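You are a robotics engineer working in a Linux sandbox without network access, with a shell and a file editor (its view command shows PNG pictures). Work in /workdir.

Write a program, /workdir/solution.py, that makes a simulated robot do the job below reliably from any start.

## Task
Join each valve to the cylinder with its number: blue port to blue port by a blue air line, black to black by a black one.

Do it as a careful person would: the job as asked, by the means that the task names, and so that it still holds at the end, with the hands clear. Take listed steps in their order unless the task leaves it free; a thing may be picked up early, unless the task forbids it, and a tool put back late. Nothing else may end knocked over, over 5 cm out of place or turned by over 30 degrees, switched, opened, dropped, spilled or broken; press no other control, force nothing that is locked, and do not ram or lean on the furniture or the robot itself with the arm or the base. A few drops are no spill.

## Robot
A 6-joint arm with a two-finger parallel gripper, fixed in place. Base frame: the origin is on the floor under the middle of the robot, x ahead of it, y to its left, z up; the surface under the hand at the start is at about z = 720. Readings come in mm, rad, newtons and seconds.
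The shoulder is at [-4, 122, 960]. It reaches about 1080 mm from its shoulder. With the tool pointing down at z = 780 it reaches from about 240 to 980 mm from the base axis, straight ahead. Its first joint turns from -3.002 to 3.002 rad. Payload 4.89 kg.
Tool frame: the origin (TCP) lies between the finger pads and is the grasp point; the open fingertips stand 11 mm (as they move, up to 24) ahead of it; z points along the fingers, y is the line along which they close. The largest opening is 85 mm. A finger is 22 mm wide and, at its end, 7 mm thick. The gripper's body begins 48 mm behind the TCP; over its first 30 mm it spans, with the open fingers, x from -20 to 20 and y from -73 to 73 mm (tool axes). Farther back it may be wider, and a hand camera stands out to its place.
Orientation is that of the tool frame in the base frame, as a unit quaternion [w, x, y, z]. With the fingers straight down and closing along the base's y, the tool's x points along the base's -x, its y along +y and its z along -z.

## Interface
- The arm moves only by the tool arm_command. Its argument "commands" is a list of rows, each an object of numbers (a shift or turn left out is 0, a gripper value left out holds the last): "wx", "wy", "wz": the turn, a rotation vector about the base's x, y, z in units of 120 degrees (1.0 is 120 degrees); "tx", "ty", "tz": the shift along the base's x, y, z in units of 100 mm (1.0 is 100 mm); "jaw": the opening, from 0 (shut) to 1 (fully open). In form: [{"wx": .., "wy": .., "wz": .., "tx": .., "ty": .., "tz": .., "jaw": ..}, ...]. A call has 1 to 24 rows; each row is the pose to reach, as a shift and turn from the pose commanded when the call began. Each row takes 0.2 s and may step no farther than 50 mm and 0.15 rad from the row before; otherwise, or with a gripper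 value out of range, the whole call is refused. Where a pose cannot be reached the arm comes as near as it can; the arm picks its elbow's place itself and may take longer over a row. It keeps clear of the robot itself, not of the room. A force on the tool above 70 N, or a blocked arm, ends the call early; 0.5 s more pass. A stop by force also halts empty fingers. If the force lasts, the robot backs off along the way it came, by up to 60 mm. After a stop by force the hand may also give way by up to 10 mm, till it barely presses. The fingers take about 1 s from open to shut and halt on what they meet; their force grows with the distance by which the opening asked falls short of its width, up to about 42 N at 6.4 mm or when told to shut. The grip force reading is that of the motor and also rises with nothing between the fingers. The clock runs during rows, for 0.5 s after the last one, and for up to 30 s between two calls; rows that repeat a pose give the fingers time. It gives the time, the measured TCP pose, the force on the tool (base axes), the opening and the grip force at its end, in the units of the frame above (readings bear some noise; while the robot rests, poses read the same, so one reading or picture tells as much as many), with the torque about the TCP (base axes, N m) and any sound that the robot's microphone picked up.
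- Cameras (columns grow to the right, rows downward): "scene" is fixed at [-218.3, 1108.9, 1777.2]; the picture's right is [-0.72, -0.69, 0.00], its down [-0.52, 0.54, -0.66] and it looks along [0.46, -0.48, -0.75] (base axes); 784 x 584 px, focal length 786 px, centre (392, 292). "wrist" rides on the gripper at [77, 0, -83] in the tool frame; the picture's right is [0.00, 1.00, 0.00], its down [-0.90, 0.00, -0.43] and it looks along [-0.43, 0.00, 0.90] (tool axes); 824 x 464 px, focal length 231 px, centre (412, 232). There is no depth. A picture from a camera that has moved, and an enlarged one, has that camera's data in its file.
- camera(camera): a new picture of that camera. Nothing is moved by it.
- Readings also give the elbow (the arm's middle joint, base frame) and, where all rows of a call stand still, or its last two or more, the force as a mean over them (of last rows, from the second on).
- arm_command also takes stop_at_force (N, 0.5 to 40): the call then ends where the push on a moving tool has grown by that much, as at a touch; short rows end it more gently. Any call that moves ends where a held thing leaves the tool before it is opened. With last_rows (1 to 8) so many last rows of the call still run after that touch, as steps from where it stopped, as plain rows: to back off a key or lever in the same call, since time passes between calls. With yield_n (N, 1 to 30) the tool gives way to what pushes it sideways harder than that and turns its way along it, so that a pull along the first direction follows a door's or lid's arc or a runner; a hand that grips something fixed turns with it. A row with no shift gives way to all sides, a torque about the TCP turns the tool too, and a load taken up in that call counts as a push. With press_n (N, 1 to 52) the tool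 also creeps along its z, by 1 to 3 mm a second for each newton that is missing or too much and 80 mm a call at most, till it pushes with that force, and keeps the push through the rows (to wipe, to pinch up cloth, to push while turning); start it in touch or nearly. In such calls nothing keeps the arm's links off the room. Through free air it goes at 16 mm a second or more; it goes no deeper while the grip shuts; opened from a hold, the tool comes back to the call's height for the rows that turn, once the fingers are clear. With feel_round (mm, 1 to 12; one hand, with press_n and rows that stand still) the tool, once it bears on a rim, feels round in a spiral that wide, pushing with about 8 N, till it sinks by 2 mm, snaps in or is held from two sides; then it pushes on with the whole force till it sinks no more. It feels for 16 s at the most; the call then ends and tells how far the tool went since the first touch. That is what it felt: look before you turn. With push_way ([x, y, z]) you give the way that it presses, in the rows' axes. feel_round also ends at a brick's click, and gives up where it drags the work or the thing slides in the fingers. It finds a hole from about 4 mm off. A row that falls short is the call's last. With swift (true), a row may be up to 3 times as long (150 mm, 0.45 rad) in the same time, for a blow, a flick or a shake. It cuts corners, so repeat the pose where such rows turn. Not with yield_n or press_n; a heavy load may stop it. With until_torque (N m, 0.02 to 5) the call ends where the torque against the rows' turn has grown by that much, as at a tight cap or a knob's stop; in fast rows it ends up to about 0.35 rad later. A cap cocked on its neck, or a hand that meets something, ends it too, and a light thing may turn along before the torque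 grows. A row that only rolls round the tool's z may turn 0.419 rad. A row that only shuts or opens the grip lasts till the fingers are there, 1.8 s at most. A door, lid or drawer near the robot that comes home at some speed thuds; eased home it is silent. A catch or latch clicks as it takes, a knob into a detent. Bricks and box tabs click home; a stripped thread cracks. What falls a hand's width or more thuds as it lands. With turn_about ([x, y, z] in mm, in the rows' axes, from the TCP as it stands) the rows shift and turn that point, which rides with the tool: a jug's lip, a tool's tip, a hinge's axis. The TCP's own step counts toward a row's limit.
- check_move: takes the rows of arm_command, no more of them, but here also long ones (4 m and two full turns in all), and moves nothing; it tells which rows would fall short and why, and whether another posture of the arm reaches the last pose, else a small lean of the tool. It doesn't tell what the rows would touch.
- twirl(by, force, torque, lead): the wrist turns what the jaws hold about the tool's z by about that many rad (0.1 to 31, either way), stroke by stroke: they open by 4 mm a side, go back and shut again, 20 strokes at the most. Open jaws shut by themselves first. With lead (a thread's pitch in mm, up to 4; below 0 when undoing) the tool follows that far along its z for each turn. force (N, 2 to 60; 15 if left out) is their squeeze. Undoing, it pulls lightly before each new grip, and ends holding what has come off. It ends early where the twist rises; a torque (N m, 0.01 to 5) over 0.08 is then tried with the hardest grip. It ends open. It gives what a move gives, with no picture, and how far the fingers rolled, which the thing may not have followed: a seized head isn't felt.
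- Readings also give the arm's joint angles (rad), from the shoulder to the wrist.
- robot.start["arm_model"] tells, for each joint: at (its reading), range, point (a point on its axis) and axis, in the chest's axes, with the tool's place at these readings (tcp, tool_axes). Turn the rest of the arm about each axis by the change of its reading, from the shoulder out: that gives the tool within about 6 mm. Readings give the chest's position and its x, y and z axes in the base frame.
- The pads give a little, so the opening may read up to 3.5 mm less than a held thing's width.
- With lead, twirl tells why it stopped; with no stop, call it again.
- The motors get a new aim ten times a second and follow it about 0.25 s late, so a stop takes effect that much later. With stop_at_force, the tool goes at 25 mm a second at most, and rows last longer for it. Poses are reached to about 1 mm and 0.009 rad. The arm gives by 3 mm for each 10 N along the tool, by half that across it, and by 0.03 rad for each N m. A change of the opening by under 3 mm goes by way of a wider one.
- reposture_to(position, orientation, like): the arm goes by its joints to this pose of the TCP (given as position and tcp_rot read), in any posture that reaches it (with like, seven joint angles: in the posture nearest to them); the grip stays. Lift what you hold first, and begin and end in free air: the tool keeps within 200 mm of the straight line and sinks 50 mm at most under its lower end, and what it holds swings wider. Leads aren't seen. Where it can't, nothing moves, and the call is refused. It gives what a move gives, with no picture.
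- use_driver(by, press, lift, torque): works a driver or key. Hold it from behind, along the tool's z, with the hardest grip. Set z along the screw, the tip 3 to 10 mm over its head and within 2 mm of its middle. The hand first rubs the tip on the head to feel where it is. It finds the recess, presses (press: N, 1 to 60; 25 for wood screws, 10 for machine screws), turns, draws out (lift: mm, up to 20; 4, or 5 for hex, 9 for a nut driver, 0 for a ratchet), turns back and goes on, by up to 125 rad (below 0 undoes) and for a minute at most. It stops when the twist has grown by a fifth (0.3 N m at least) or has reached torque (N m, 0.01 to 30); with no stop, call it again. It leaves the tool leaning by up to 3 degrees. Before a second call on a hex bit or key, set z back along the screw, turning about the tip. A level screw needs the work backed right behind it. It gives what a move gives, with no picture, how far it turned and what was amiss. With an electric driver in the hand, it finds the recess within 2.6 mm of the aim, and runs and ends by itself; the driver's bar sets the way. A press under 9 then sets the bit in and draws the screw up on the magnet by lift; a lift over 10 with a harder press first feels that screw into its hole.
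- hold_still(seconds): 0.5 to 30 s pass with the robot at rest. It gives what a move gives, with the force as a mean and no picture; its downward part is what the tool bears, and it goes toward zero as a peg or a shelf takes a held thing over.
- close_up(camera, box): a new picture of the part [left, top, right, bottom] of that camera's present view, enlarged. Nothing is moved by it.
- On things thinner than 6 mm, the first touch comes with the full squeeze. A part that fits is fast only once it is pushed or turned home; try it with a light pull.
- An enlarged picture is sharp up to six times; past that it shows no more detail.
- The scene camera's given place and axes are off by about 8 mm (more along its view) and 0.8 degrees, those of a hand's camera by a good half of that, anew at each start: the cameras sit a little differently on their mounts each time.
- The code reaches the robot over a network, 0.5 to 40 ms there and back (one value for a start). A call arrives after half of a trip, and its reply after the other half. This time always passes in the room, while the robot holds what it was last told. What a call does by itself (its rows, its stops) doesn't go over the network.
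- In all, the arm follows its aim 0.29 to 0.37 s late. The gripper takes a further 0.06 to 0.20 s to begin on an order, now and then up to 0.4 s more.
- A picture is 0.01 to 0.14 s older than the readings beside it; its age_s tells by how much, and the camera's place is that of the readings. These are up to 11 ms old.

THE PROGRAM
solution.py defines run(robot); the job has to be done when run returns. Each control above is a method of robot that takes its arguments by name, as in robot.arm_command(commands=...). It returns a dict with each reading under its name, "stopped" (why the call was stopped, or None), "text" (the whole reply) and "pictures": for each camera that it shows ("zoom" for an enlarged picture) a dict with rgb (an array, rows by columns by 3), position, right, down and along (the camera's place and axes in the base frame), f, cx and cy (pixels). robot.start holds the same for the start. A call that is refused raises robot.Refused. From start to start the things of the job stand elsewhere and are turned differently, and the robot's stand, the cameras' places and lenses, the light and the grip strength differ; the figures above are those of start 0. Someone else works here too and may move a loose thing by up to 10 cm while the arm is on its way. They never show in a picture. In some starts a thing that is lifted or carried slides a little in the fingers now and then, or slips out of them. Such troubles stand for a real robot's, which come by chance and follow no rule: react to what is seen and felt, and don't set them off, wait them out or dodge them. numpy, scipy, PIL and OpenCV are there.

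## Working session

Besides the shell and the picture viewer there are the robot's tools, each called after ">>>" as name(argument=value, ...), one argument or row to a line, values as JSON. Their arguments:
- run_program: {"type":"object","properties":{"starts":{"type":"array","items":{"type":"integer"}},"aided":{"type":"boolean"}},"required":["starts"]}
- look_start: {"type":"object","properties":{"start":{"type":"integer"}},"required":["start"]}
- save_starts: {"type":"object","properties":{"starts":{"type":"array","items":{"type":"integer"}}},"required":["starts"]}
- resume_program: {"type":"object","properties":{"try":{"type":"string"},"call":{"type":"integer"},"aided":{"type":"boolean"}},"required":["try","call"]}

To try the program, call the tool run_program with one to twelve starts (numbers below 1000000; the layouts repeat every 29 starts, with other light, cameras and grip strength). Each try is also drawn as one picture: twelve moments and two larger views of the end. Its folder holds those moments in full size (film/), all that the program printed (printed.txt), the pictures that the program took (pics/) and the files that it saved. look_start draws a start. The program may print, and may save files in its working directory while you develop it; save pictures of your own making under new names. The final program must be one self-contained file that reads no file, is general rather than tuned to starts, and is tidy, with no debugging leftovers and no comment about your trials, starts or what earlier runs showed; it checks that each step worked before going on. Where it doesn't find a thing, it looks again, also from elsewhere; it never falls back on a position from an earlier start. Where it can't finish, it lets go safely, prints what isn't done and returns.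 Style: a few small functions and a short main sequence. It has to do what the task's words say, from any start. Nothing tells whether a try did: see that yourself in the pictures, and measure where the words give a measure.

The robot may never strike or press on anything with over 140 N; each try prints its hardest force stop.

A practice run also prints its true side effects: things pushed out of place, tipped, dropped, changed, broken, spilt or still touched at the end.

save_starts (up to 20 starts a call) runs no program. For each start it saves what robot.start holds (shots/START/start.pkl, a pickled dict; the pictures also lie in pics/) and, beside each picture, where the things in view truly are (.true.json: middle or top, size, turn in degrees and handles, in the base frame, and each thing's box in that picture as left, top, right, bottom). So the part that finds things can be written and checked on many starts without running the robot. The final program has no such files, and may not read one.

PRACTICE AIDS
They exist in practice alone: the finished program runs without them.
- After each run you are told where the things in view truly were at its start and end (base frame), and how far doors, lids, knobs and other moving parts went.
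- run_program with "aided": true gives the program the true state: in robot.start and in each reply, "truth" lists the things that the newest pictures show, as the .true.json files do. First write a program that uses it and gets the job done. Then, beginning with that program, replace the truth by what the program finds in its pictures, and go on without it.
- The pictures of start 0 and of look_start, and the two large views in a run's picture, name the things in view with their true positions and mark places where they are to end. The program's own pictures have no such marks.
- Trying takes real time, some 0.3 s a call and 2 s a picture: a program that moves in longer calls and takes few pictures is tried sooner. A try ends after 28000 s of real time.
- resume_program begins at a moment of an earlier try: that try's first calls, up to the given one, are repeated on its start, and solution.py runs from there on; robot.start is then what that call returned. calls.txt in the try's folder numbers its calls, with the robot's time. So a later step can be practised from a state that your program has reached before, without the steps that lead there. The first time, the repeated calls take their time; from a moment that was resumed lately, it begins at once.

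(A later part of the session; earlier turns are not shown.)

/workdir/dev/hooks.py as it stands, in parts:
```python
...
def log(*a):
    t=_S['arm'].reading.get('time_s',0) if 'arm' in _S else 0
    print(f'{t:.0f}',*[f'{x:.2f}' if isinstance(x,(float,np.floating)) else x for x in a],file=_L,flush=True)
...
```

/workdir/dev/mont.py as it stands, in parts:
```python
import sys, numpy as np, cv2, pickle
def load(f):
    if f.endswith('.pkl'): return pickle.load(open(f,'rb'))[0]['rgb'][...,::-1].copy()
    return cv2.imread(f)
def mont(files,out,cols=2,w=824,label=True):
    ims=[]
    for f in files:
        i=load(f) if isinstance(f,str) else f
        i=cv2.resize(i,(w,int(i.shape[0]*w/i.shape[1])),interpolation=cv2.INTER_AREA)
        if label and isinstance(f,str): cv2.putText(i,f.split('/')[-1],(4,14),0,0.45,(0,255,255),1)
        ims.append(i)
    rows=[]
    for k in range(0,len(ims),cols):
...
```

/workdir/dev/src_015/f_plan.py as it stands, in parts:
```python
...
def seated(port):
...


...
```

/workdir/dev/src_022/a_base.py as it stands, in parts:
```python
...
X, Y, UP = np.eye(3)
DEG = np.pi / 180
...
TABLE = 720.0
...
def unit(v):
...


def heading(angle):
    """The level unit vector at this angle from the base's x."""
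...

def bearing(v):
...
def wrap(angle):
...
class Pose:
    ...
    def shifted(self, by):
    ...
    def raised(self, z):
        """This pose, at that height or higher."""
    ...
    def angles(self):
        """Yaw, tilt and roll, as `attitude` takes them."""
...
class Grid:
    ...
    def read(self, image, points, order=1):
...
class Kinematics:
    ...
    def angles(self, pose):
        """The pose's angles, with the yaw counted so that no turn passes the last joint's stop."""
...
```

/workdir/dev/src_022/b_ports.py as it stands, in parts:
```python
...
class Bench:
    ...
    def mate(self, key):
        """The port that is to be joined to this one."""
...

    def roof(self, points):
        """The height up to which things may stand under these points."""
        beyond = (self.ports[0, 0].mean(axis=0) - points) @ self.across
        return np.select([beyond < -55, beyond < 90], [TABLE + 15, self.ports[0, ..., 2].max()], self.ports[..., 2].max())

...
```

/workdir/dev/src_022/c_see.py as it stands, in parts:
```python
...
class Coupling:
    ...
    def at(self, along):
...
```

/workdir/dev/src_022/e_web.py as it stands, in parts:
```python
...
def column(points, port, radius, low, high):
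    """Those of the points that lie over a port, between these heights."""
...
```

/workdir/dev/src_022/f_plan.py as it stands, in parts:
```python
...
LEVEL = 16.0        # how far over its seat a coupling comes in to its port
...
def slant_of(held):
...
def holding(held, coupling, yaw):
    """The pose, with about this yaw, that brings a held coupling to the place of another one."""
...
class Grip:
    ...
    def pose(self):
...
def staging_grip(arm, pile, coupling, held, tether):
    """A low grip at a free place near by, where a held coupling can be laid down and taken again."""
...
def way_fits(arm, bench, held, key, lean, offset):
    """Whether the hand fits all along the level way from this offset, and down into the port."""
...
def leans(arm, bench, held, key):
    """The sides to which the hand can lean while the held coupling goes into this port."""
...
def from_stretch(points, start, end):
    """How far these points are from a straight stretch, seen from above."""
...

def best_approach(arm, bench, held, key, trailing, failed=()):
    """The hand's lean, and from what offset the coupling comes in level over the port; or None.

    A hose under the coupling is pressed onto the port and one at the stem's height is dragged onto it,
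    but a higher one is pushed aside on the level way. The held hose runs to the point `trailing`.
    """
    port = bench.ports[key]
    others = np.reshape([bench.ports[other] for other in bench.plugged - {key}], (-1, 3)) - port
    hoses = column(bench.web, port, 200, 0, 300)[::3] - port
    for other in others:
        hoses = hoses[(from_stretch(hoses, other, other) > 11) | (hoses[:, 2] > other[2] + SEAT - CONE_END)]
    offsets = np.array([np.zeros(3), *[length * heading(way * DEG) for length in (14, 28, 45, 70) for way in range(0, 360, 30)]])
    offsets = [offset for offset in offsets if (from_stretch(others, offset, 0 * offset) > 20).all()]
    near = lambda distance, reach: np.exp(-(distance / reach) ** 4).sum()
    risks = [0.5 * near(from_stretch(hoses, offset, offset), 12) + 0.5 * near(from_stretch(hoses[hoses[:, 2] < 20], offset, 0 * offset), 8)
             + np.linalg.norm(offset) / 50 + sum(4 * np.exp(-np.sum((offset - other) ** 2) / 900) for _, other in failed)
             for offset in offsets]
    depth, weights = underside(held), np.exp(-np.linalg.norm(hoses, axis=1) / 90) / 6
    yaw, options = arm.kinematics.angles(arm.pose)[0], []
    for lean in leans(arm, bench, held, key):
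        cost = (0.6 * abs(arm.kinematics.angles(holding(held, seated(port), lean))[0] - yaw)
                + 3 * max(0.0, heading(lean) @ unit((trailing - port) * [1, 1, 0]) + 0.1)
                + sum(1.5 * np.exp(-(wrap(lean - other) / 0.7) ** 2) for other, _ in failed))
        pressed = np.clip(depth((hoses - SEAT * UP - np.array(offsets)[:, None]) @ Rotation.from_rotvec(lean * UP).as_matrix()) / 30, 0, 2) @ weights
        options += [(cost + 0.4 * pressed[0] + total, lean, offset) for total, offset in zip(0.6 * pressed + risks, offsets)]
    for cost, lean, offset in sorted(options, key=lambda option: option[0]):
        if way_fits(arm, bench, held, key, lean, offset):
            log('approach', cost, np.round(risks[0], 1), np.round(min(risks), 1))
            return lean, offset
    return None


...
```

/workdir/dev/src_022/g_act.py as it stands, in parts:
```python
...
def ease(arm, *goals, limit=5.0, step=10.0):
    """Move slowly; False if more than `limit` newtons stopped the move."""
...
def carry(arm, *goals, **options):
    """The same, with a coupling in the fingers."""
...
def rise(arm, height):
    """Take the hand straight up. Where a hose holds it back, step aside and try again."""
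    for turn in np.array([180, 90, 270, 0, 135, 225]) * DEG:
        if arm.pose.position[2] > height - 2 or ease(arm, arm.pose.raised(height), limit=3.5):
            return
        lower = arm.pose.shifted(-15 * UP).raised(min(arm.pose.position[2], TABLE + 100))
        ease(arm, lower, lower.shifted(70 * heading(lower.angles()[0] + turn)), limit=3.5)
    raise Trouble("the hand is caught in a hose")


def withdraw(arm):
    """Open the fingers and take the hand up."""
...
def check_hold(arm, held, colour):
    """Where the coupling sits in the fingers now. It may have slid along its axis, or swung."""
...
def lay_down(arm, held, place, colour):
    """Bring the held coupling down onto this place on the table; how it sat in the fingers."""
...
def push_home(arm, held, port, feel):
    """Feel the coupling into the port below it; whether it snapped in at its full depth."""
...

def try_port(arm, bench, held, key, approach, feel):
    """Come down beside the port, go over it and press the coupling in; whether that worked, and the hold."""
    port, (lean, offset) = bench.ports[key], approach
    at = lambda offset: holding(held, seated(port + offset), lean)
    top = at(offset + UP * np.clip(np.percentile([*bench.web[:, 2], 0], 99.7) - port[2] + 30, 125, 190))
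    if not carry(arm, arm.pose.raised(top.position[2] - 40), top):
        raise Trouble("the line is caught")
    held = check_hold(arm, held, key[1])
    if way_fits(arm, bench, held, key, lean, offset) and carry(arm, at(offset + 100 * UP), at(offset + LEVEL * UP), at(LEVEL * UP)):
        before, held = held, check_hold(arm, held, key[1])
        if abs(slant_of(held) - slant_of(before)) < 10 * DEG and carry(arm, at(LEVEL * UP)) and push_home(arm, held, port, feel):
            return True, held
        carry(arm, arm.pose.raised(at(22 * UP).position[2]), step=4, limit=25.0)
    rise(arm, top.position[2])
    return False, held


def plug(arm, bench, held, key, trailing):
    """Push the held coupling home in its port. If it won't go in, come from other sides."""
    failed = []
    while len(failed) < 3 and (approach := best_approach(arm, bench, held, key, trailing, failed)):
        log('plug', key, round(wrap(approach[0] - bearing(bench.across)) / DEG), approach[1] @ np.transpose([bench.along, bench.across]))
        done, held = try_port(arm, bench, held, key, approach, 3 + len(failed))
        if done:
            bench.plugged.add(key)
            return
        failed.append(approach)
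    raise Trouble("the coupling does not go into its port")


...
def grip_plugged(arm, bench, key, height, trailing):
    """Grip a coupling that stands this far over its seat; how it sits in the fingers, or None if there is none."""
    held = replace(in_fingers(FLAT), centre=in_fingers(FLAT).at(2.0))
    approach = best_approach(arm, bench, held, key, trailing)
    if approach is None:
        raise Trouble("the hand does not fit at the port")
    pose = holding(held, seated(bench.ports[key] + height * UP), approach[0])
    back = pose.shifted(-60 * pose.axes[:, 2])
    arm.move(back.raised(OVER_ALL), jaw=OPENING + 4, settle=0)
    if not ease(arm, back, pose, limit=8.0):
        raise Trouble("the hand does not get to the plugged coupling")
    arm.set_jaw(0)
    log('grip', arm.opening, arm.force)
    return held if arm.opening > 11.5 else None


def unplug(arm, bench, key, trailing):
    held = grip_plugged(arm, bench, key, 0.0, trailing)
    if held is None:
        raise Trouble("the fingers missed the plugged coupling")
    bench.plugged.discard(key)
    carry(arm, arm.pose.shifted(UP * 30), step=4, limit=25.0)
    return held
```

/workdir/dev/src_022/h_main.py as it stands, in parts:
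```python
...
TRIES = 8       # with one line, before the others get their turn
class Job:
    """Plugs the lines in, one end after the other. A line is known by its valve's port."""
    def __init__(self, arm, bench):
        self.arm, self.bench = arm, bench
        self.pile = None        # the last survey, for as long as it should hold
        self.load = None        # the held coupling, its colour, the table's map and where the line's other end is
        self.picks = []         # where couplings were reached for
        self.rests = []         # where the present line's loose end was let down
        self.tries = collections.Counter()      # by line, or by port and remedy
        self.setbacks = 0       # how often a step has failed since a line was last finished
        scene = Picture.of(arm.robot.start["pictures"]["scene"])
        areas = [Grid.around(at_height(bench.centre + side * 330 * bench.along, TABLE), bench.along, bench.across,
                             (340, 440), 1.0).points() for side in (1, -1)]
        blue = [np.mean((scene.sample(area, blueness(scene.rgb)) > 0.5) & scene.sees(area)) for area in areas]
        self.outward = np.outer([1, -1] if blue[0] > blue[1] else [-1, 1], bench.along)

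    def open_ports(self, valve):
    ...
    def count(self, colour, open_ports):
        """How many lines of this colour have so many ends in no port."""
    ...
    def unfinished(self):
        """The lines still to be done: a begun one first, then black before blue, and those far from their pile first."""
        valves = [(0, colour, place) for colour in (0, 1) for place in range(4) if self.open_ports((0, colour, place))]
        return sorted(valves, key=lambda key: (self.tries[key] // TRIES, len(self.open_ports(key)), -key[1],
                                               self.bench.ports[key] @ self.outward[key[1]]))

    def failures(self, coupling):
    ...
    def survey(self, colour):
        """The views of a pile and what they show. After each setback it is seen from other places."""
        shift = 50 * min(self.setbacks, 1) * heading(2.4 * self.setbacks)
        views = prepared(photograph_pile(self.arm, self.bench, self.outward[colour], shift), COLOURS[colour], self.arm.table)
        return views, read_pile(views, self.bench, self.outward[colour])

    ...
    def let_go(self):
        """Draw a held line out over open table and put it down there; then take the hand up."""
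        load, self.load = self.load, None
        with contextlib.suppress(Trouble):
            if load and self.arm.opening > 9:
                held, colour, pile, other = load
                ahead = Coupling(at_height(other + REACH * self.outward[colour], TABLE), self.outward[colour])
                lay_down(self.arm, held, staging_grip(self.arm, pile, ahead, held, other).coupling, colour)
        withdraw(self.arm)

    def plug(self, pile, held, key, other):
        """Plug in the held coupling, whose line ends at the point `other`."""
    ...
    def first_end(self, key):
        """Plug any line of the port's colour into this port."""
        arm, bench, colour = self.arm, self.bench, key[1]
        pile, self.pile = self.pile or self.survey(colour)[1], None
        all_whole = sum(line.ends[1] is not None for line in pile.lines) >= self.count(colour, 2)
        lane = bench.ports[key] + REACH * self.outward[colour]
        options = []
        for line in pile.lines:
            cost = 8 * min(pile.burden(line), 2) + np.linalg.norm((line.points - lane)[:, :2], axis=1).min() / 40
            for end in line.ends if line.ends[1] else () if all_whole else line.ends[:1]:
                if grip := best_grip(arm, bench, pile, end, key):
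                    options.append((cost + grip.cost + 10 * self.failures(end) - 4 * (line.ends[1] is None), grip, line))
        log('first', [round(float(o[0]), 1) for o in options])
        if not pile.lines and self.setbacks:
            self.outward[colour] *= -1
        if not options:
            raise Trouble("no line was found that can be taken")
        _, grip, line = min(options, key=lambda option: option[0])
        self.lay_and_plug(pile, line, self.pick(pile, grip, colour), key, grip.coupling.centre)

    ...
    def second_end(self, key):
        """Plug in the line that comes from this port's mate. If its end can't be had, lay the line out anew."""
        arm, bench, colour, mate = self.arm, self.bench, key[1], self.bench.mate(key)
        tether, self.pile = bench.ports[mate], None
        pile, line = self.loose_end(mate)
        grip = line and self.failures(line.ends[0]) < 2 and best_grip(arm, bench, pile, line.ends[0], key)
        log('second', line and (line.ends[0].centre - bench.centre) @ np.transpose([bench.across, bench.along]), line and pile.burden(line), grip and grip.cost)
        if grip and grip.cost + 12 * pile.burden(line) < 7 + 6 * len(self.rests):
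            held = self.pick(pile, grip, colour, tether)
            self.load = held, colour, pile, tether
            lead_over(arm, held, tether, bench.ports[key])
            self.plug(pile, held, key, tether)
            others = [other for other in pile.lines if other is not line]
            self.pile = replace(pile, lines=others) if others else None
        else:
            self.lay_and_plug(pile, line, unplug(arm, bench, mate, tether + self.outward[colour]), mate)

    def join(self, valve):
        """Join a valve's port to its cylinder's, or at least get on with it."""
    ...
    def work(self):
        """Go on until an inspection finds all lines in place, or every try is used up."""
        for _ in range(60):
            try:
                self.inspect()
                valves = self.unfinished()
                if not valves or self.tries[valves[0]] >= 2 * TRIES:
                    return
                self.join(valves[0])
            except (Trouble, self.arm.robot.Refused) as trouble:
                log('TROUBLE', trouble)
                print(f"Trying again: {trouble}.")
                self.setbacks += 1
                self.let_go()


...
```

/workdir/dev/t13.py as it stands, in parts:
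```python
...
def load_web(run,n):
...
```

View /workdir/dev/v.png

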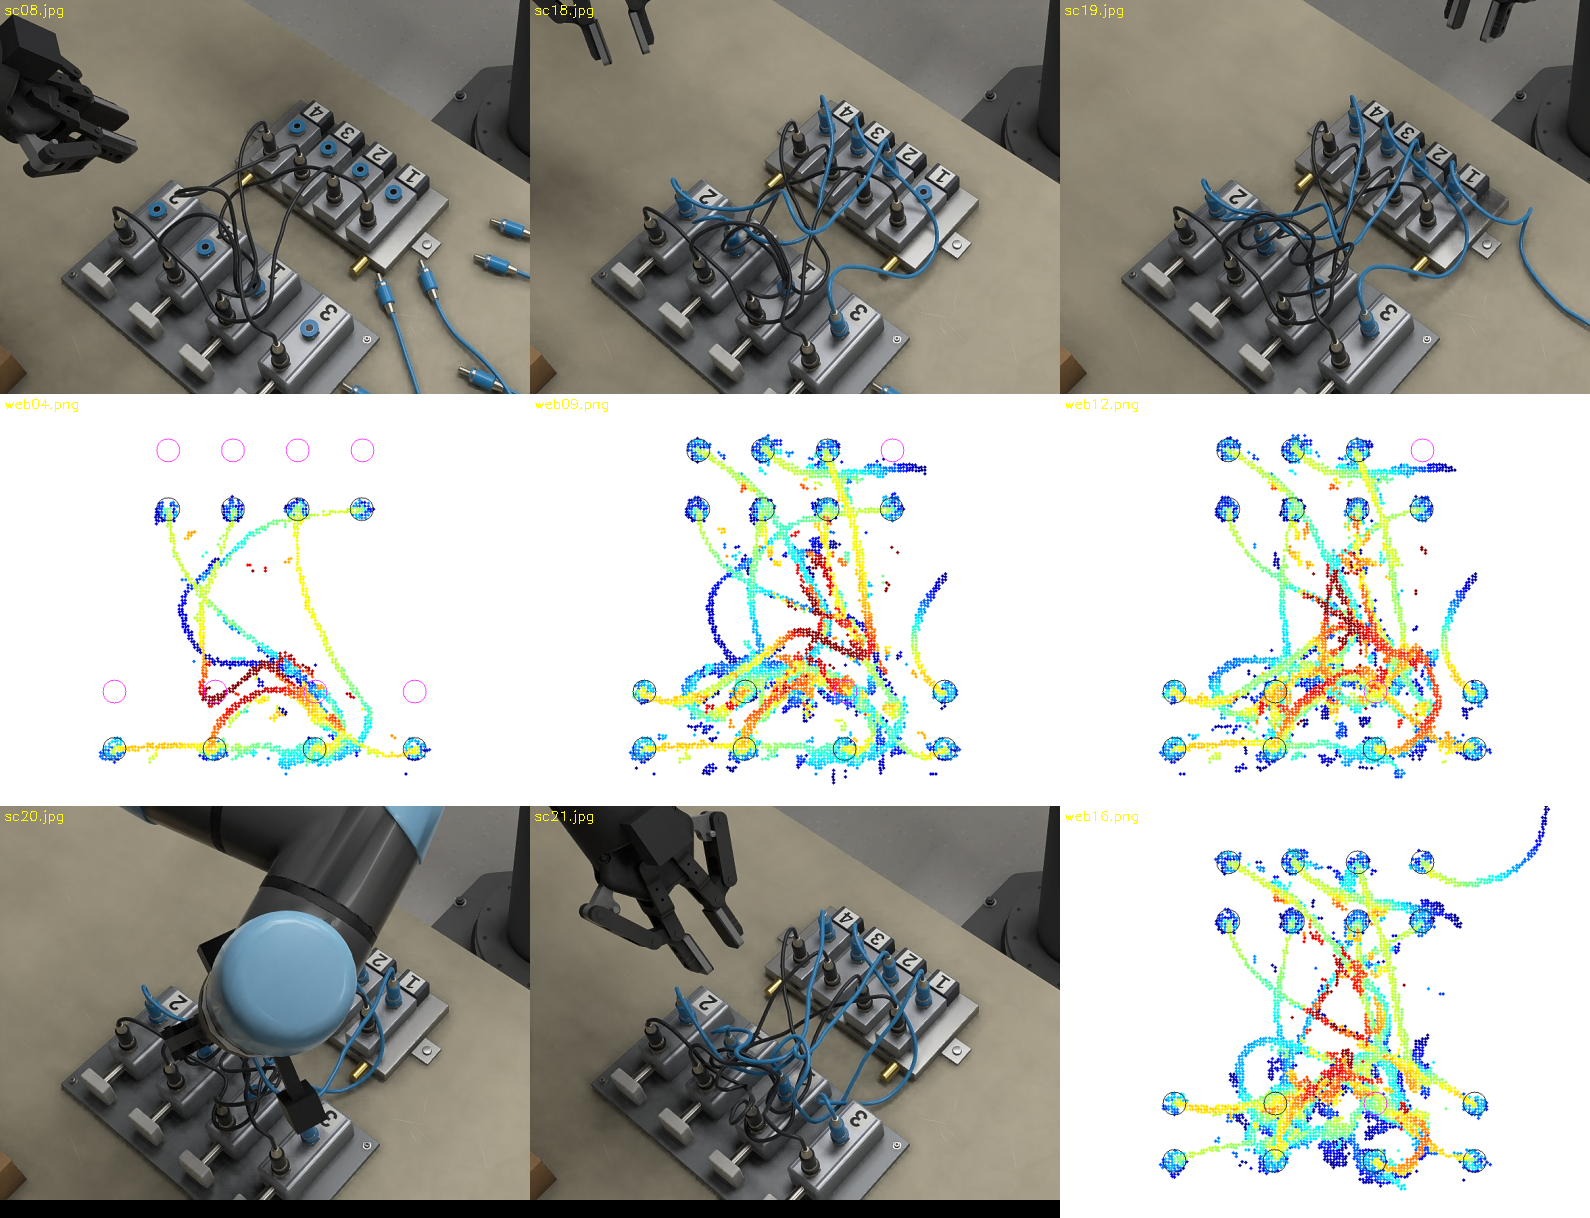

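```bash
cd /workdir && ls runs | sed 's/.*_start//' | sort -n | uniq -c | tr '\n' ';'; python3 - <<'P'
import re
def sub(f,a,b,n=1):
    s=open(f).read(); assert s.count(a)>=1,(f,a); assert n!=1 or s.count(a)==1,(f,a,s.count(a)); open(f,'w').write(s.replace(a,b))
# enclosed ports
sub('src/b_ports.py','''    def roof(self, points):''','''    def enclosed(self, key):
        """Whether other ports stand on all sides of this one."""
        block, colour, place = key
        return 0 < place < 3 and np.linalg.norm(self.ports[block, :, place] - self.centre, axis=1).argmin() == colour

    def roof(self, points):''')
# winding
sub('src/f_plan.py','''def best_approach(arm, bench, held, key, trailing, failed=()):
    """The hand's lean, and from what offset the coupling comes in level over the port; or None.

    A hose under the coupling is pressed onto the port and one at the stem's height is dragged onto it,
    but a higher one is pushed aside on the level way. The held hose runs to the point `trailing`.
    """''','''def slack_lean(arm, port, trailing):
    """The lean at which the held hose runs straight back to the point `trailing`; other leans wind it round the fingers."""
    yaw = arm.kinematics.angles(arm.pose)[0]
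    return yaw + wrap(bearing(port - trailing) - yaw)


def best_approach(arm, bench, held, key, slack, failed=()):
    """The hand's lean, and from what offset the coupling comes in level over the port; or None.

    A hose under the coupling is pressed onto the port and one at the stem's height is dragged onto it,
    but a higher one is pushed aside on the level way.
    """''')
sub('src/f_plan.py','''    yaw, options = arm.kinematics.angles(arm.pose)[0], []
    for lean in leans(arm, bench, held, key):
        cost = (0.6 * abs(arm.kinematics.angles(holding(held, seated(port), lean))[0] - yaw)
                + 3 * max(0.0, heading(lean) @ unit((trailing - port) * [1, 1, 0]) + 0.1)
                + sum(1.5 * np.exp(-(wrap(lean - other) / 0.7) ** 2) for other, _ in failed))
''','''    now, options = arm.kinematics.angles(arm.pose)[0], []
    for lean in leans(arm, bench, held, key):
        yaw = arm.kinematics.angles(holding(held, seated(port), lean))[0]
        cost = (0.5 * abs(yaw - now) + 1.2 * max(0.0, abs(yaw - slack) - 80 * DEG) ** 2
                + sum(2.5 * np.exp(-(wrap(lean - other) / 0.7) ** 2) for other, _ in failed))
''')
sub('src/f_plan.py',"log('approach', cost, np.round(risks[0], 1), np.round(min(risks), 1))","log('approach', cost, np.round(risks[0], 1), np.round(min(risks), 1), 'wind', round((arm.kinematics.angles(holding(held, seated(port), lean))[0] - slack) / DEG))")
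sub('src/g_act.py','''def try_port(arm, bench, held, key, approach, feel):
    """Come down beside the port, go over it and press the coupling in; whether that worked, and the hold."""''','''def try_port(arm, bench, held, key, approach, attempt):
    """Come down beside the port, go over it and press the coupling in; whether that worked, and the hold."""''')
sub('src/g_act.py','''    if way_fits(arm, bench, held, key, lean, offset) and carry(arm, at(offset + 100 * UP), at(offset + LEVEL * UP), at(LEVEL * UP)):
        before, held = held, check_hold(arm, held, key[1])
        if abs(slant_of(held) - slant_of(before)) < 10 * DEG and carry(arm, at(LEVEL * UP)) and push_home(arm, held, port, feel):''','''    way = [at(offset + 100 * UP), at(offset + LEVEL * UP), at(LEVEL * UP)]
    if way_fits(arm, bench, held, key, lean, offset) and carry(arm, *way, limit=6.0 + 3 * attempt):
        before, held = held, check_hold(arm, held, key[1])
        if abs(slant_of(held) - slant_of(before)) < 10 * DEG and carry(arm, at(LEVEL * UP)) and push_home(arm, held, port, 3 + attempt):''')
sub('src/g_act.py','''    failed = []
    while len(failed) < 3 and (approach := best_approach(arm, bench, held, key, trailing, failed)):''','''    slack, failed = slack_lean(arm, bench.ports[key], trailing), []
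    while len(failed) < 3 and (approach := best_approach(arm, bench, held, key, slack, failed)):''')
sub('src/g_act.py','try_port(arm, bench, held, key, approach, 3 + len(failed))','try_port(arm, bench, held, key, approach, len(failed))')
sub('src/g_act.py','approach = best_approach(arm, bench, held, key, trailing)','approach = best_approach(arm, bench, held, key, slack_lean(arm, bench.ports[key], trailing))')
sub('src/g_act.py','''    bench.plugged.discard(key)
    carry(arm, arm.pose.shifted(UP * 30), step=4, limit=25.0)''','''    bench.plugged.discard(key)
    bench.web = bench.web[from_stretch(bench.web, bench.ports[key], bench.ports[key]) > 12]
    carry(arm, arm.pose.shifted(UP * 30), step=4, limit=25.0)''')
sub('src/g_act.py','''    """Take the hand straight up. Where a hose holds it back, step aside and try again."""
    for turn in np.array([180, 90, 270, 0, 135, 225]) * DEG:
        if arm.pose.position[2] > height - 2 or ease(arm, arm.pose.raised(height), limit=3.5):
            return
        lower = arm.pose.shifted(-15 * UP).raised(min(arm.pose.position[2], TABLE + 100))
        ease(arm, lower, lower.shifted(70 * heading(lower.angles()[0] + turn)), limit=3.5)
''','''    """Take the hand straight up. Where a hose holds it back, step aside and try again; in the end, pull harder."""
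    for turn, limit in zip(np.array([180, 90, 270, 0, 135, 225, 180, 90, 270]) * DEG, [3.5] * 6 + [8, 14, 20]):
        if arm.pose.position[2] > height - 2 or ease(arm, arm.pose.raised(height), limit=limit):
            return
        lower = arm.pose.shifted(-15 * UP).raised(min(arm.pose.position[2], TABLE + 100))
        ease(arm, lower, lower.shifted(70 * heading(lower.angles()[0] + turn)), limit=limit)
''')
f='src/h_main.py'
sub(f,"self.pile = None        # the last survey, for as long as it should hold","self.piles = {}         # by colour, the last survey, for as long as it should hold")
sub(f,'''        """The lines still to be done: a begun one first, then black before blue, and those far from their pile first."""
        valves = [(0, colour, place) for colour in (0, 1) for place in range(4) if self.open_ports((0, colour, place))]
        return sorted(valves, key=lambda key: (self.tries[key] // TRIES, len(self.open_ports(key)), -key[1],
                                               self.bench.ports[key] @ self.outward[key[1]]))
''','''        """The lines still to be done, the most pressing first."""
        bench = self.bench

        def rank(valve):
            """A begun line; one whose enclosed port is getting buried; black before blue; those far from their pile."""
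            ports = self.open_ports(valve)
            buried = any(bench.enclosed(key) and len(column(bench.web, bench.ports[key], 10, 0, 24)) > 12 for key in ports)
            return (self.tries[valve] // TRIES, len(ports), not buried, -valve[1], not bench.enclosed(bench.mate(valve)),
                    bench.ports[valve] @ self.outward[valve[1]])

        return sorted(filter(self.open_ports, np.ndindex(1, 2, 4)), key=rank)
''')
sub(f,"pile, self.pile = self.pile or self.survey(colour)[1], None","pile = self.piles.pop(colour, None) or self.survey(colour)[1]")
sub(f,"tether, self.pile = bench.ports[mate], None","tether = bench.ports[mate]")
sub(f,"self.pile = replace(pile, lines=others) if others else None","self.piles[colour] = replace(pile, lines=others) if others else None")
sub(f,'''        shift = 50 * min''','''        self.piles.pop(colour, None)
        shift = 50 * min''')
sub(f,'''            lay_down(self.arm, held, staging_grip(self.arm, pile, ahead, held, other).coupling, colour)
        withdraw(self.arm)
''','''            lay_down(self.arm, held, staging_grip(self.arm, pile, ahead, held, other).coupling, colour)
        with contextlib.suppress(Trouble):
            withdraw(self.arm)
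''')
P
grep -n "self.pile\b" src/*.py; ./build.sh dev/hooks.py; cat dev/t13.py
```

```text
      9 0;      1 3;      1 5;      4 7;      7 9;      5 10;      1 13;      1 14;      7 15;      5 17;      5 21;      4 22;      4 25;1699 solution.py
exec(open('/workdir/dev/off.py').read())
def load_web(run,n):
    arm,bench=setup(run); bench.bare=undump(pickle.load(open(f'{run}/web00.pkl','rb'))[0])
    L,bench.plugged=pickle.load(open(f'{run}/web{n:02d}.pkl','rb')); P=undump(L); bench.web=read_web(P,bench); return arm,bench,P
if __name__=='__main__':
  np.set_printoptions(precision=2)
  for spec in sys.argv[1:]:
    run,n=spec.split(':'); arm,bench,P=load_web('/workdir/runs/'+run,int(n)); V=[prepared(P,c,arm.table) for c in COLOURS]
    for inn in (True,False):
      row=[]
      for key in np.ndindex(2,2,4):
        if (key in bench.plugged)!=inn: continue
        s=seated(bench.ports[key]); dz=np.arange(-3,12,.5); sc=np.mean([outline_match(v,s.centre+dz[:,None]*UP,np.tile(-UP,(len(dz),1)),1.0) for v in V[key[1]]],axis=0)
        row.append(f'{len(column(bench.web,bench.ports[key],5,10,23))}/{sc.max():.2f}@{dz[sc.argmax()]:.1f}')
      print(spec,inn,*row)
```

```bash
cd /workdir && cat dev/off.py && python3 - <<'P'
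exec(open('/workdir/dev/t13.py').read().split("if __name__")[0])
import types
for run,n in [('022_start9',1),('022_start9',2),('022_start9',4),('022_start22',1),('022_start22',2),('022_start7',6),('022_start15',4)]:
    arm,bench,P=load_web('/workdir/runs/'+run,n)
    job=Job.__new__(Job); job.arm,job.bench,job.tries=arm,bench,collections.Counter(); job.outward=np.outer([1,-1],bench.along)
    print(run,n,job.unfinished(),[k for k in np.ndindex(2,2,4) if bench.enclosed(k)],{k:len(column(bench.web,bench.ports[k],10,0,24)) for k in np.ndindex(2,2,4) if bench.enclosed(k) and k not in bench.plugged})
P
```

```text
import sys,pickle,json,time,glob; sys.path.insert(0,'/workdir/dev')
exec('\n'.join(open(f).read() for f in sorted(glob.glob('/workdir/src/*.py'))))
from mont import mont
np.set_printoptions(precision=2,suppress=True,linewidth=200)
def log(*a): print(*a)
def undump(L): return [Picture(cv2.imdecode(r,1).astype(np.float32),Pose(p,a),f,c) for r,p,a,f,c in L]
def setup(run):
    s=int(run.rstrip('/').split('start')[-1])%29
    class R: start=pickle.load(open(f'/workdir/shots/{s}/start.pkl','rb'))
    arm=Arm(R); ports,partner,arm.camera_error,arm.table=pickle.load(open(f'{run}/bench.pkl','rb'))
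    return arm,Bench(ports,partner)
def load_survey(run,n):
    arm,bench=setup(run); L,colour,outward,anchors,bench.plugged=pickle.load(open(f'{run}/sv{n:02d}.pkl','rb'))
    return arm,bench,prepared(undump(L),colour,arm.table),outward,[Coupling(a,-UP) for a in anchors]
def zoompic(run,n,arm):
    f=f'{run}/pics/{n:03d}_zoom.json'; d=json.load(open(f)); d['rgb']=cv2.imread(f[:-4]+'png')[...,::-1]; return Picture.of(d).corrected(arm.camera_error)
022_start9 1 [(0, 0, 3), (0, 1, 2), (0, 1, 1), (0, 1, 0), (0, 0, 0), (0, 0, 1), (0, 0, 2)] [(0, 1, 1), (0, 1, 2), (1, 0, 1), (1, 0, 2)] {(0, 1, 1): 0, (0, 1, 2): 0, (1, 0, 1): 0, (1, 0, 2): 16}
022_start9 2 [(0, 0, 3), (0, 1, 1), (0, 1, 0), (0, 0, 0), (0, 0, 1), (0, 0, 2)] [(0, 1, 1), (0, 1, 2), (1, 0, 1), (1, 0, 2)] {(0, 1, 1): 0, (1, 0, 1): 0, (1, 0, 2): 28}
022_start9 4 [(0, 0, 3), (0, 0, 0), (0, 0, 1), (0, 0, 2)] [(0, 1, 1), (0, 1, 2), (1, 0, 1), (1, 0, 2)] {(1, 0, 1): 0, (1, 0, 2): 145}
022_start22 1 [(0, 1, 2), (0, 1, 1), (0, 1, 0), (0, 0, 0), (0, 0, 3), (0, 0, 1), (0, 0, 2)] [(0, 1, 1), (0, 1, 2), (1, 0, 1), (1, 0, 2)] {(0, 1, 1): 3, (0, 1, 2): 0, (1, 0, 1): 0, (1, 0, 2): 0}
022_start22 2 [(0, 1, 1), (0, 1, 0), (0, 0, 0), (0, 0, 3), (0, 0, 1), (0, 0, 2)] [(0, 1, 1), (0, 1, 2), (1, 0, 1), (1, 0, 2)] {(0, 1, 1): 45, (1, 0, 1): 0, (1, 0, 2): 0}
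022_start7 6 [(0, 0, 0), (0, 0, 3), (0, 0, 1), (0, 0, 2)] [(0, 1, 1), (0, 1, 2), (1, 0, 1), (1, 0, 2)] {(1, 0, 1): 0, (1, 0, 2): 0}
022_start15 4 [(0, 1, 0), (0, 0, 0), (0, 0, 3), (0, 0, 1), (0, 0, 2)] [(0, 1, 1), (0, 1, 2), (1, 0, 1), (1, 0, 2)] {(1, 0, 1): 0, (1, 0, 2): 0}
```

```bash
cd /workdir && python3 - <<'P'
f='src/h_main.py'; s=open(f).read()
s=s.replace('''            except (Trouble, self.arm.robot.Refused) as trouble:
                log('TROUBLE', trouble)
''','''            except Exception as trouble:
                log('TROUBLE', trouble if isinstance(trouble, Trouble) else __import__('traceback').format_exc())
''')
open(f,'w').write(s)
P
./build.sh dev/hooks.py; cat > dev/lg.sh <<'E'
#!/bin/sh
grep -vE "^[0-9]+ (hold|hover|grip|take|first|rest|scene|survey|second|caged|approach|standing)" /workdir/runs/$1/log.txt | sed -e 's/it sank and bears again, or is h//' -e 's/the force on the tool changed by as much as was asked; the commanded p//' | cut -c1-130
E
cat > dev/sum.py <<'E'
import sys,glob,re
for d in sorted(glob.glob(f'/workdir/runs/{sys.argv[1]}_*')):
    out=[]; 
    for l in open(d+'/log.txt'):
        w=l.split()
        if len(w)<2: continue
        if w[1]=='plug': out.append(' '+''.join(re.findall(r'\d',l[l.index('('):l.index(')')]))+'@'+w[0])
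        elif w[1]=='pressed': out.append('+' if 'snap' in l else '[NO '+l[l.index('['):l.index(']')].split()[-1]+']')
        elif w[1]=='TROUBLE': out.append(' <<'+w[0]+' '+' '.join(w[2:])+'>>')
        elif w[1]=='uncover': out.append(' U'+''.join(re.findall(r'\d',l[l.index('('):l.index(')')])))
        elif w[1]=='reseat': out.append(' RESEAT'+l[l.index('('):].strip())
        elif w[1]=='stopped': out.append('!' if 'as much as' in l else '!!')
        elif w[1]=='caged': out.append(' c')
    print(d.split('/')[-1],''.join(out),'END',w[0])
E
chmod +x dev/lg.sh; python3 dev/sum.py 022
```

```text
1699 solution.py
022_start15  013@112+! <<194 the coupling slipped out of the fingers>> 112@276+ 012@372+ 110@447+ 011@540+ 113@620+ 010@725+ 111@802+ U101 000@953+ 101@1032+ 001@1117+ 103@1194 103@1198+ <<1250 the coupling is no longer where it lay>> 002@1342+ 100@1422+ 003@1523+!! <<1592 the coupling slipped out of the fingers>> 102@1659 102@1665+ END 1705
022_start22  013@112+ 112@191+! 012@296 012@310+ 110@382+ U011! U011! U011 011@624+ 113@705[NO 2.1] 113@740+ U010 010@878+ 111@957+ 000@1067+ 101@1147+ 001@1232+ 103@1331+ 002@1417+ 100@1495+ U102! 003@1643+ 102@1721+ END 1767
022_start7  013@108+ 112@187+ 012@280+ 110@365+ U113! U113! 011@550+ 113@628+ 010@730+ 111@820+ 000@931+ 101@1013[NO 1.7] 101@1048[NO 2.8] 101@1072[NO 2.2] <<1099 the coupling does not go into its port>> c <<1209 the coupling does not go into its port>> 101@1301 101@1309+! 001@1403+ 103@1486+ U100!!! <<1592 the coupling slipped out of the fingers>> 002@1681+ 100@1758+ 003@1857+ 102@1932+! END 1984
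022_start9  013@112+ 112@193+ 012@287+ 110@365+ 011@466+ 113@549+ 010@647+ 111@723+ 000@836+ 101@917 101@926[NO 3.9] 101@964[NO 3.1] <<989 the coupling does not go into its port>> 000@1117+ 000@1250+ 000@1381+ 101@1486+ 001@1580+ 103@1656+ 002@1745+ 100@1832+ U102! U102! U102! 003@2076+ 102@2154! 102@2179! 102@2194! <<2216 the coupling does not go into its port>> U102!! U102! U102! 102@2464[NO 5.3] 102@2498!!!!!! 102@2530+ END 2576
```

>>> run_program(
  starts=[30,31,33,35,37,40,41,45],
)

```text
start 30: the program ran to its end; ended at 1639 s after 600 calls; force stops 0; side effects: none; picture: runs/023_start30/film.png
truly, at the start (base frame, mm): air line middle [247.0, 768.0, 723.0]; hose coupling middle [312.0, 665.0, 727.0], turned 44.0 degrees; hose coupling middle [345.0, 696.0, 727.0], turned -138.0 degrees; air line middle [258.0, 676.0, 723.0]; hose coupling middle [306.0, 569.0, 727.0], turned 28.0 degrees; hose coupling middle [345.0, 590.0, 727.0], turned -153.0 degrees; air line middle [140.0, 597.0, 723.0]; hose coupling middle [228.0, 514.0, 727.0], turned 59.0 degrees; hose coupling middle [252.0, 552.0, 727.0], turned -123.0 degrees; air line middle [314.0, 802.0, 723.0]; hose coupling middle [393.0, 711.0, 727.0], turned 53.0 degrees; hose coupling middle [421.0, 746.0, 727.0], turned -129.0 degrees; air line middle [580.0, 176.0, 723.0]; hose coupling middle [469.0, 225.0, 727.0], turned -125.0 degrees; hose coupling middle [495.0, 262.0, 727.0], turned -133.0 degrees; air line middle [745.0, 342.0, 723.0]
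truly, at the end (base frame, mm): air line middle [493.0, 502.0, 821.0]; hose coupling middle [445.0, 604.0, 780.0], turned 149.0 degrees; hose coupling middle [417.0, 400.0, 774.0], turned -116.0 degrees; air line middle [468.0, 467.0, 817.0]; hose coupling middle [493.0, 556.0, 780.0], turned 81.0 degrees; hose coupling middle [355.0, 462.0, 774.0], turned -98.0 degrees; air line middle [454.0, 472.0, 811.0]; hose coupling middle [448.0, 369.0, 774.0], turned -41.0 degrees; hose coupling middle [541.0, 508.0, 780.0], turned -129.0 degrees; air line middle [494.0, 502.0, 821.0]; hose coupling middle [386.0, 431.0, 774.0], turned -124.0 degrees; hose coupling middle [589.0, 459.0, 780.0], turned -47.0 degrees; air line middle [515.0, 497.0, 782.0]; hose coupling middle [618.0, 487.0, 780.0], turned 166.0 degrees; hose coupling middle [414.0, 460.0, 774.0], turned -109.0 degrees; air line middle [466.0, 559.0, 815.0]
Trying again: the coupling slipped out of the fingers.
All eight lines are joined.

start 31: the program ran to its end; ended at 1704 s after 640 calls; force stops 0; side effects: none; picture: runs/023_start31/film.png
truly, at the start (base frame, mm): air line middle [159.0, 798.0, 723.0]; hose coupling middle [251.0, 719.0, 727.0], turned 61.0 degrees; hose coupling middle [273.0, 758.0, 727.0], turned -121.0 degrees; air line middle [178.0, 710.0, 723.0]; hose coupling middle [267.0, 628.0, 727.0], turned 59.0 degrees; hose coupling middle [291.0, 666.0, 727.0], turned -123.0 degrees; air line middle [77.0, 635.0, 723.0]; hose coupling middle [159.0, 546.0, 727.0], turned 54.0 degrees; hose coupling middle [186.0, 581.0, 727.0], turned -128.0 degrees; air line middle [202.0, 887.0, 723.0]; hose coupling middle [300.0, 816.0, 727.0], turned 66.0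 degrees; hose coupling middle [319.0, 857.0, 727.0], turned -116.0 degrees; air line middle [550.0, 335.0, 723.0]; hose coupling middle [448.0, 387.0, 727.0], turned -116.0 degrees; hose coupling middle [467.0, 427.0, 727.0], turned 68.0 degrees; air line middle [637.0, 381.0, 723.0]
truly, at the end (base frame, mm): air line middle [369.0, 592.0, 806.0]; hose coupling middle [346.0, 471.0, 774.0], turned -122.0 degrees; hose coupling middle [375.0, 675.0, 780.0], turned -124.0 degrees; air line middle [329.0, 613.0, 783.0]; hose coupling middle [284.0, 533.0, 774.0], turned -54.0 degrees; hose coupling middle [423.0, 627.0, 780.0], turned -118.0 degrees; air line middle [433.0, 538.0, 796.0]; hose coupling middle [470.0, 579.0, 780.0], turned 77.0 degrees; hose coupling middle [378.0, 440.0, 774.0], turned -35.0 degrees; air line middle [439.0, 521.0, 804.0]; hose coupling middle [315.0, 502.0, 775.0], turned -122.0 degrees; hose coupling middle [519.0, 530.0, 780.0], turned -165.0 degrees; air line middle [361.0, 649.0, 779.0]; hose coupling middle [451.0, 654.0, 780.0], turned -180.0 degrees; hose coupling middle [313.0, 562.0, 774.0], turned -48.0 degrees; air line middle [429.0, 604.0, 796.0]
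Trying again: the coupling slipped out of the fingers.
Trying again: the coupling slipped out of the fingers.
All eight lines are joined.

start 33: the program ran to its end; ended at 1612 s after 586 calls; force stops 0; side effects: none; picture: runs/023_start33/film.png
truly, at the start (base frame, mm): air line middle [237.0, 745.0, 723.0]; hose coupling middle [320.0, 658.0, 727.0], turned 56.0 degrees; hose coupling middle [346.0, 694.0, 727.0], turned -126.0 degrees; air line middle [250.0, 629.0, 724.0]; hose coupling middle [346.0, 555.0, 727.0], turned -118.0 degrees; hose coupling middle [365.0, 596.0, 727.0], turned -114.0 degrees; air line middle [176.0, 620.0, 724.0]; hose coupling middle [229.0, 507.0, 727.0], turned 42.0 degrees; hose coupling middle [250.0, 532.0, 727.0], turned -149.0 degrees; air line middle [380.0, 776.0, 723.0]; hose coupling middle [493.0, 733.0, 727.0], turned 81.0 degrees; hose coupling middle [501.0, 777.0, 727.0], turned -101.0 degrees; air line middle [557.0, 204.0, 723.0]; hose coupling middle [483.0, 299.0, 727.0], turned -154.0 degrees; hose coupling middle [523.0, 320.0, 727.0], turned -161.0 degrees; air line middle [755.0, 269.0, 724.0]
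truly, at the end (base frame, mm): air line middle [435.0, 527.0, 784.0]; hose coupling middle [493.0, 556.0, 780.0], turned 26.0 degrees; hose coupling middle [355.0, 463.0, 774.0], turned -59.0 degrees; air line middle [510.0, 491.0, 820.0]; hose coupling middle [386.0, 431.0, 774.0], turned -119.0 degrees; hose coupling middle [590.0, 460.0, 780.0], turned -34.0 degrees; air line middle [491.0, 499.0, 823.0]; hose coupling middle [445.0, 604.0, 780.0], turned 123.0 degrees; hose coupling middle [417.0, 400.0, 774.0], turned -146.0 degrees; air line middle [501.0, 475.0, 803.0]; hose coupling middle [448.0, 369.0, 774.0], turned -41.0 degrees; hose coupling middle [541.0, 507.0, 780.0], turned -57.0 degrees; air line middle [480.0, 493.0, 801.0]; hose coupling middle [383.0, 491.0, 774.0], turned -46.0 degrees; hose coupling middle [521.0, 583.0, 780.0], turned 132.0 degrees; air line middle [488.0, 545.0, 806.0]
All eight lines are joined.

start 35: the program ran to its end; ended at 1566 s after 573 calls; force stops 0; side effects: none; picture: runs/023_start35/film.png
truly, at the start (base frame, mm): air line middle [313.0, 870.0, 723.0]; hose coupling middle [360.0, 759.0, 727.0], turned 37.0 degrees; hose coupling middle [397.0, 783.0, 727.0], turned -147.0 degrees; air line middle [321.0, 742.0, 723.0]; hose coupling middle [410.0, 661.0, 727.0], turned 60.0 degrees; hose coupling middle [434.0, 699.0, 727.0], turned -122.0 degrees; air line middle [241.0, 630.0, 723.0]; hose coupling middle [347.0, 573.0, 727.0], turned 74.0 degrees; hose coupling middle [361.0, 616.0, 727.0], turned -108.0 degrees; air line middle [414.0, 901.0, 723.0]; hose coupling middle [484.0, 804.0, 727.0], turned 48.0 degrees; hose coupling middle [515.0, 836.0, 727.0], turned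 -134.0 degrees; air line middle [687.0, 231.0, 723.0]; hose coupling middle [573.0, 270.0, 727.0], turned -120.0 degrees; hose coupling middle [595.0, 309.0, 727.0], turned 72.0 degrees; air line middle [750.0, 365.0, 723.0]
truly, at the end (base frame, mm): air line middle [489.0, 588.0, 805.0]; hose coupling middle [488.0, 471.0, 774.0], turned -111.0 degrees; hose coupling middle [516.0, 675.0, 780.0], turned -177.0 degrees; air line middle [537.0, 579.0, 796.0]; hose coupling middle [564.0, 627.0, 780.0], turned 104.0 degrees; hose coupling middle [426.0, 533.0, 774.0], turned -75.0 degrees; air line middle [616.0, 495.0, 794.0]; hose coupling middle [612.0, 578.0, 780.0], turned 123.0 degrees; hose coupling middle [519.0, 440.0, 774.0], turned -37.0 degrees; air line middle [585.0, 468.0, 826.0]; hose coupling middle [457.0, 502.0, 774.0], turned -116.0 degrees; hose coupling middle [660.0, 531.0, 780.0], turned 3.0 degrees; air line middle [551.0, 579.0, 791.0]; hose coupling middle [640.0, 606.0, 780.0], turned -178.0 degrees; hose coupling middle [547.0, 468.0, 774.0], turned 24.0 degrees; air line middle [542.0, 564.0, 778.0]
All eight lines are joined.

start 37: the program ran to its end; ended at 1572 s after 574 calls; force stops 0; side effects: none; picture: runs/023_start37/film.png
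truly, at the start (base frame, mm): air line middle [232.0, 599.0, 723.0]; hose coupling middle [299.0, 499.0, 727.0], turned 45.0 degrees; hose coupling middle [331.0, 530.0, 727.0], turned -136.0 degrees; air line middle [223.0, 711.0, 723.0]; hose coupling middle [252.0, 593.0, 727.0], turned 24.0 degrees; hose coupling middle [293.0, 612.0, 727.0], turned -156.0 degrees; air line middle [100.0, 603.0, 723.0]; hose coupling middle [194.0, 527.0, 727.0], turned 63.0 degrees; hose coupling middle [215.0, 565.0, 727.0], turned -121.0 degrees; air line middle [346.0, 758.0, 723.0]; hose coupling middle [351.0, 637.0, 727.0], turned 14.0 degrees; hose coupling middle [395.0, 647.0, 727.0], turned -168.0 degrees; air line middle [601.0, 260.0, 724.0]; hose coupling middle [514.0, 342.0, 727.0], turned -144.0 degrees; hose coupling middle [549.0, 369.0, 727.0], turned -146.0 degrees; air line middle [748.0, 226.0, 723.0]
truly, at the end (base frame, mm): air line middle [493.0, 503.0, 828.0]; hose coupling middle [445.0, 604.0, 780.0], turned 154.0 degrees; hose coupling middle [417.0, 400.0, 774.0], turned -114.0 degrees; air line middle [549.0, 420.0, 796.0]; hose coupling middle [541.0, 508.0, 780.0], turned 143.0 degrees; hose coupling middle [448.0, 369.0, 774.0], turned -65.0 degrees; air line middle [400.0, 543.0, 789.0]; hose coupling middle [355.0, 462.0, 774.0], turned -64.0 degrees; hose coupling middle [493.0, 556.0, 780.0], turned -131.0 degrees; air line middle [489.0, 496.0, 834.0]; hose coupling middle [386.0, 431.0, 774.0], turned -114.0 degrees; hose coupling middle [590.0, 459.0, 780.0], turned -41.0 degrees; air line middle [457.0, 577.0, 789.0]; hose coupling middle [521.0, 584.0, 780.0], turned -138.0 degrees; hose coupling middle [383.0, 491.0, 774.0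], turned -35.0 degrees; air line middle [492.0, 550.0, 791.0]
Trying again: the coupling slipped out of the fingers.
All eight lines are joined.

start 40: the program ran to its end; ended at 1546 s after 557 calls; force stops 0; side effects: none; picture: runs/023_start40/film.png
truly, at the start (base frame, mm): air line middle [211.0, 781.0, 723.0]; hose coupling middle [281.0, 683.0, 727.0], turned 46.0 degrees; hose coupling middle [313.0, 715.0, 727.0], turned -135.0 degrees; air line middle [169.0, 835.0, 725.0]; hose coupling middle [221.0, 724.0, 727.0], turned 32.0 degrees; hose coupling middle [243.0, 746.0, 727.0], turned 23.0 degrees; air line middle [113.0, 667.0, 723.0]; hose coupling middle [197.0, 580.0, 727.0], turned 56.0 degrees; hose coupling middle [223.0, 616.0, 727.0], turned -126.0 degrees; air line middle [234.0, 885.0, 723.0]; hose coupling middle [295.0, 781.0, 727.0], turned 42.0 degrees; hose coupling middle [329.0, 810.0, 727.0], turned -140.0 degrees; air line middle [549.0, 338.0, 727.0]; hose coupling middle [436.0, 375.0, 727.0], turned -120.0 degrees; hose coupling middle [458.0, 414.0, 727.0], turned -120.0 degrees; air line middle [690.0, 327.0, 723.0]
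truly, at the end (base frame, mm): air line middle [439.0, 551.0, 818.0]; hose coupling middle [519.0, 530.0, 780.0], turned -135.0 degrees; hose coupling middle [315.0, 502.0, 774.0], turned -134.0 degrees; air line middle [417.0, 572.0, 830.0]; hose coupling middle [374.0, 675.0, 780.0], turned 157.0 degrees; hose coupling middle [346.0, 471.0, 774.0], turned -98.0 degrees; air line middle [382.0, 541.0, 813.0]; hose coupling middle [378.0, 440.0, 774.0], turned -35.0 degrees; hose coupling middle [471.0, 579.0, 780.0], turned -146.0 degrees; air line middle [358.0, 611.0, 796.0]; hose coupling middle [284.0, 533.0, 774.0], turned -105.0 degrees; hose coupling middle [423.0, 627.0, 780.0], turned -121.0 degrees; air line middle [406.0, 648.0, 790.0]; hose coupling middle [450.0, 654.0, 780.0], turned -176.0 degrees; hose coupling middle [312.0, 562.0, 774.0], turned -58.0 degrees; air line middle [426.0, 605.0, 809.0]
All eight lines are joined.

start 41: the program ran to its end; ended at 1945 s after 733 calls; force stops 0; side effects: none; picture: runs/023_start41/film.png
truly, at the start (base frame, mm): air line middle [188.0, 826.0, 723.0]; hose coupling middle [249.0, 722.0, 727.0], turned 42.0 degrees; hose coupling middle [283.0, 751.0, 727.0], turned -140.0 degrees; air line middle [134.0, 777.0, 723.0]; hose coupling middle [187.0, 669.0, 727.0], turned 38.0 degrees; hose coupling middle [223.0, 695.0, 727.0], turned -144.0 degrees; air line middle [144.0, 658.0, 723.0]; hose coupling middle [182.0, 543.0, 727.0], turned 30.0 degrees; hose coupling middle [221.0, 565.0, 727.0], turned -152.0 degrees; air line middle [288.0, 918.0, 723.0]; hose coupling middle [366.0, 826.0, 727.0], turned 52.0 degrees; hose coupling middle [394.0, 861.0, 727.0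], turned -130.0 degrees; air line middle [559.0, 201.0, 723.0]; hose coupling middle [461.0, 272.0, 727.0], turned -137.0 degrees; hose coupling middle [493.0, 303.0, 727.0], turned -145.0 degrees; air line middle [690.0, 364.0, 723.0]
truly, at the end (base frame, mm): air line middle [323.0, 581.0, 807.0]; hose coupling middle [346.0, 471.0, 774.0], turned -115.0 degrees; hose coupling middle [375.0, 675.0, 780.0], turned 178.0 degrees; air line middle [397.0, 533.0, 818.0]; hose coupling middle [423.0, 627.0, 780.0], turned 101.0 degrees; hose coupling middle [284.0, 533.0, 774.0], turned -113.0 degrees; air line middle [373.0, 546.0, 803.0]; hose coupling middle [378.0, 440.0, 774.0], turned -44.0 degrees; hose coupling middle [470.0, 579.0, 780.0], turned -158.0 degrees; air line middle [439.0, 523.0, 811.0]; hose coupling middle [315.0, 502.0, 774.0], turned -122.0 degrees; hose coupling middle [519.0, 531.0, 780.0], turned -156.0 degrees; air line middle [362.0, 650.0, 777.0]; hose coupling middle [451.0, 654.0, 780.0], turned -170.0 degrees; hose coupling middle [313.0, 562.0, 774.0], turned -50.0 degrees; air line middle [459.0, 570.0, 800.0]
Trying again: no line was found that can be taken.
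Trying again: the fingers missed the coupling.
Trying again: no line was found that can be taken.
Trying again: the coupling did not stay where it was laid.
Trying again: the coupling does not go into its port.
All eight lines are joined.

start 45: the program ran to its end; ended at 1888 s after 675 calls; force stops 0; side effects: none; picture: runs/023_start45/film.png
truly, at the start (base frame, mm): air line middle [345.0, 732.0, 723.0]; hose coupling middle [412.0, 629.0, 727.0], turned -137.0 degrees; hose coupling middle [442.0, 663.0, 727.0], turned -139.0 degrees; air line middle [274.0, 783.0, 724.0]; hose coupling middle [326.0, 672.0, 727.0], turned -146.0 degrees; hose coupling middle [357.0, 698.0, 727.0], turned -145.0 degrees; air line middle [212.0, 730.0, 723.0]; hose coupling middle [256.0, 618.0, 727.0], turned 33.0 degrees; hose coupling middle [294.0, 642.0, 727.0], turned -148.0 degrees; air line middle [280.0, 909.0, 723.0]; hose coupling middle [344.0, 807.0, 727.0], turned 44.0 degrees; hose coupling middle [377.0, 837.0, 727.0], turned -138.0 degrees; air line middle [646.0, 311.0, 723.0]; hose coupling middle [526.0, 327.0, 727.0], turned -110.0 degrees; hose coupling middle [540.0, 370.0, 727.0], turned -119.0 degrees; air line middle [793.0, 371.0, 723.0]
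truly, at the end (base frame, mm): air line middle [472.0, 581.0, 788.0]; hose coupling middle [488.0, 471.0, 774.0], turned -126.0 degrees; hose coupling middle [516.0, 675.0, 780.0], turned -180.0 degrees; air line middle [476.0, 623.0, 786.0]; hose coupling middle [426.0, 533.0, 774.0], turned -64.0 degrees; hose coupling middle [564.0, 627.0, 780.0], turned -124.0 degrees; air line middle [559.0, 538.0, 781.0]; hose coupling middle [613.0, 578.0, 781.0], turned 85.0 degrees; hose coupling middle [519.0, 440.0, 774.0], turned -40.0 degrees; air line middle [577.0, 536.0, 803.0]; hose coupling middle [457.0, 502.0, 774.0], turned -119.0 degrees; hose coupling middle [660.0, 531.0, 780.0], turned -129.0 degrees; air line middle [616.0, 525.0, 793.0]; hose coupling middle [485.0, 530.0, 774.0], turned 20.0 degrees; hose coupling middle [689.0, 558.0, 780.0], turned 101.0 degrees; air line middle [551.0, 611.0, 805.0]
Trying again: the coupling does not go into its port.
All eight lines are joined.
```

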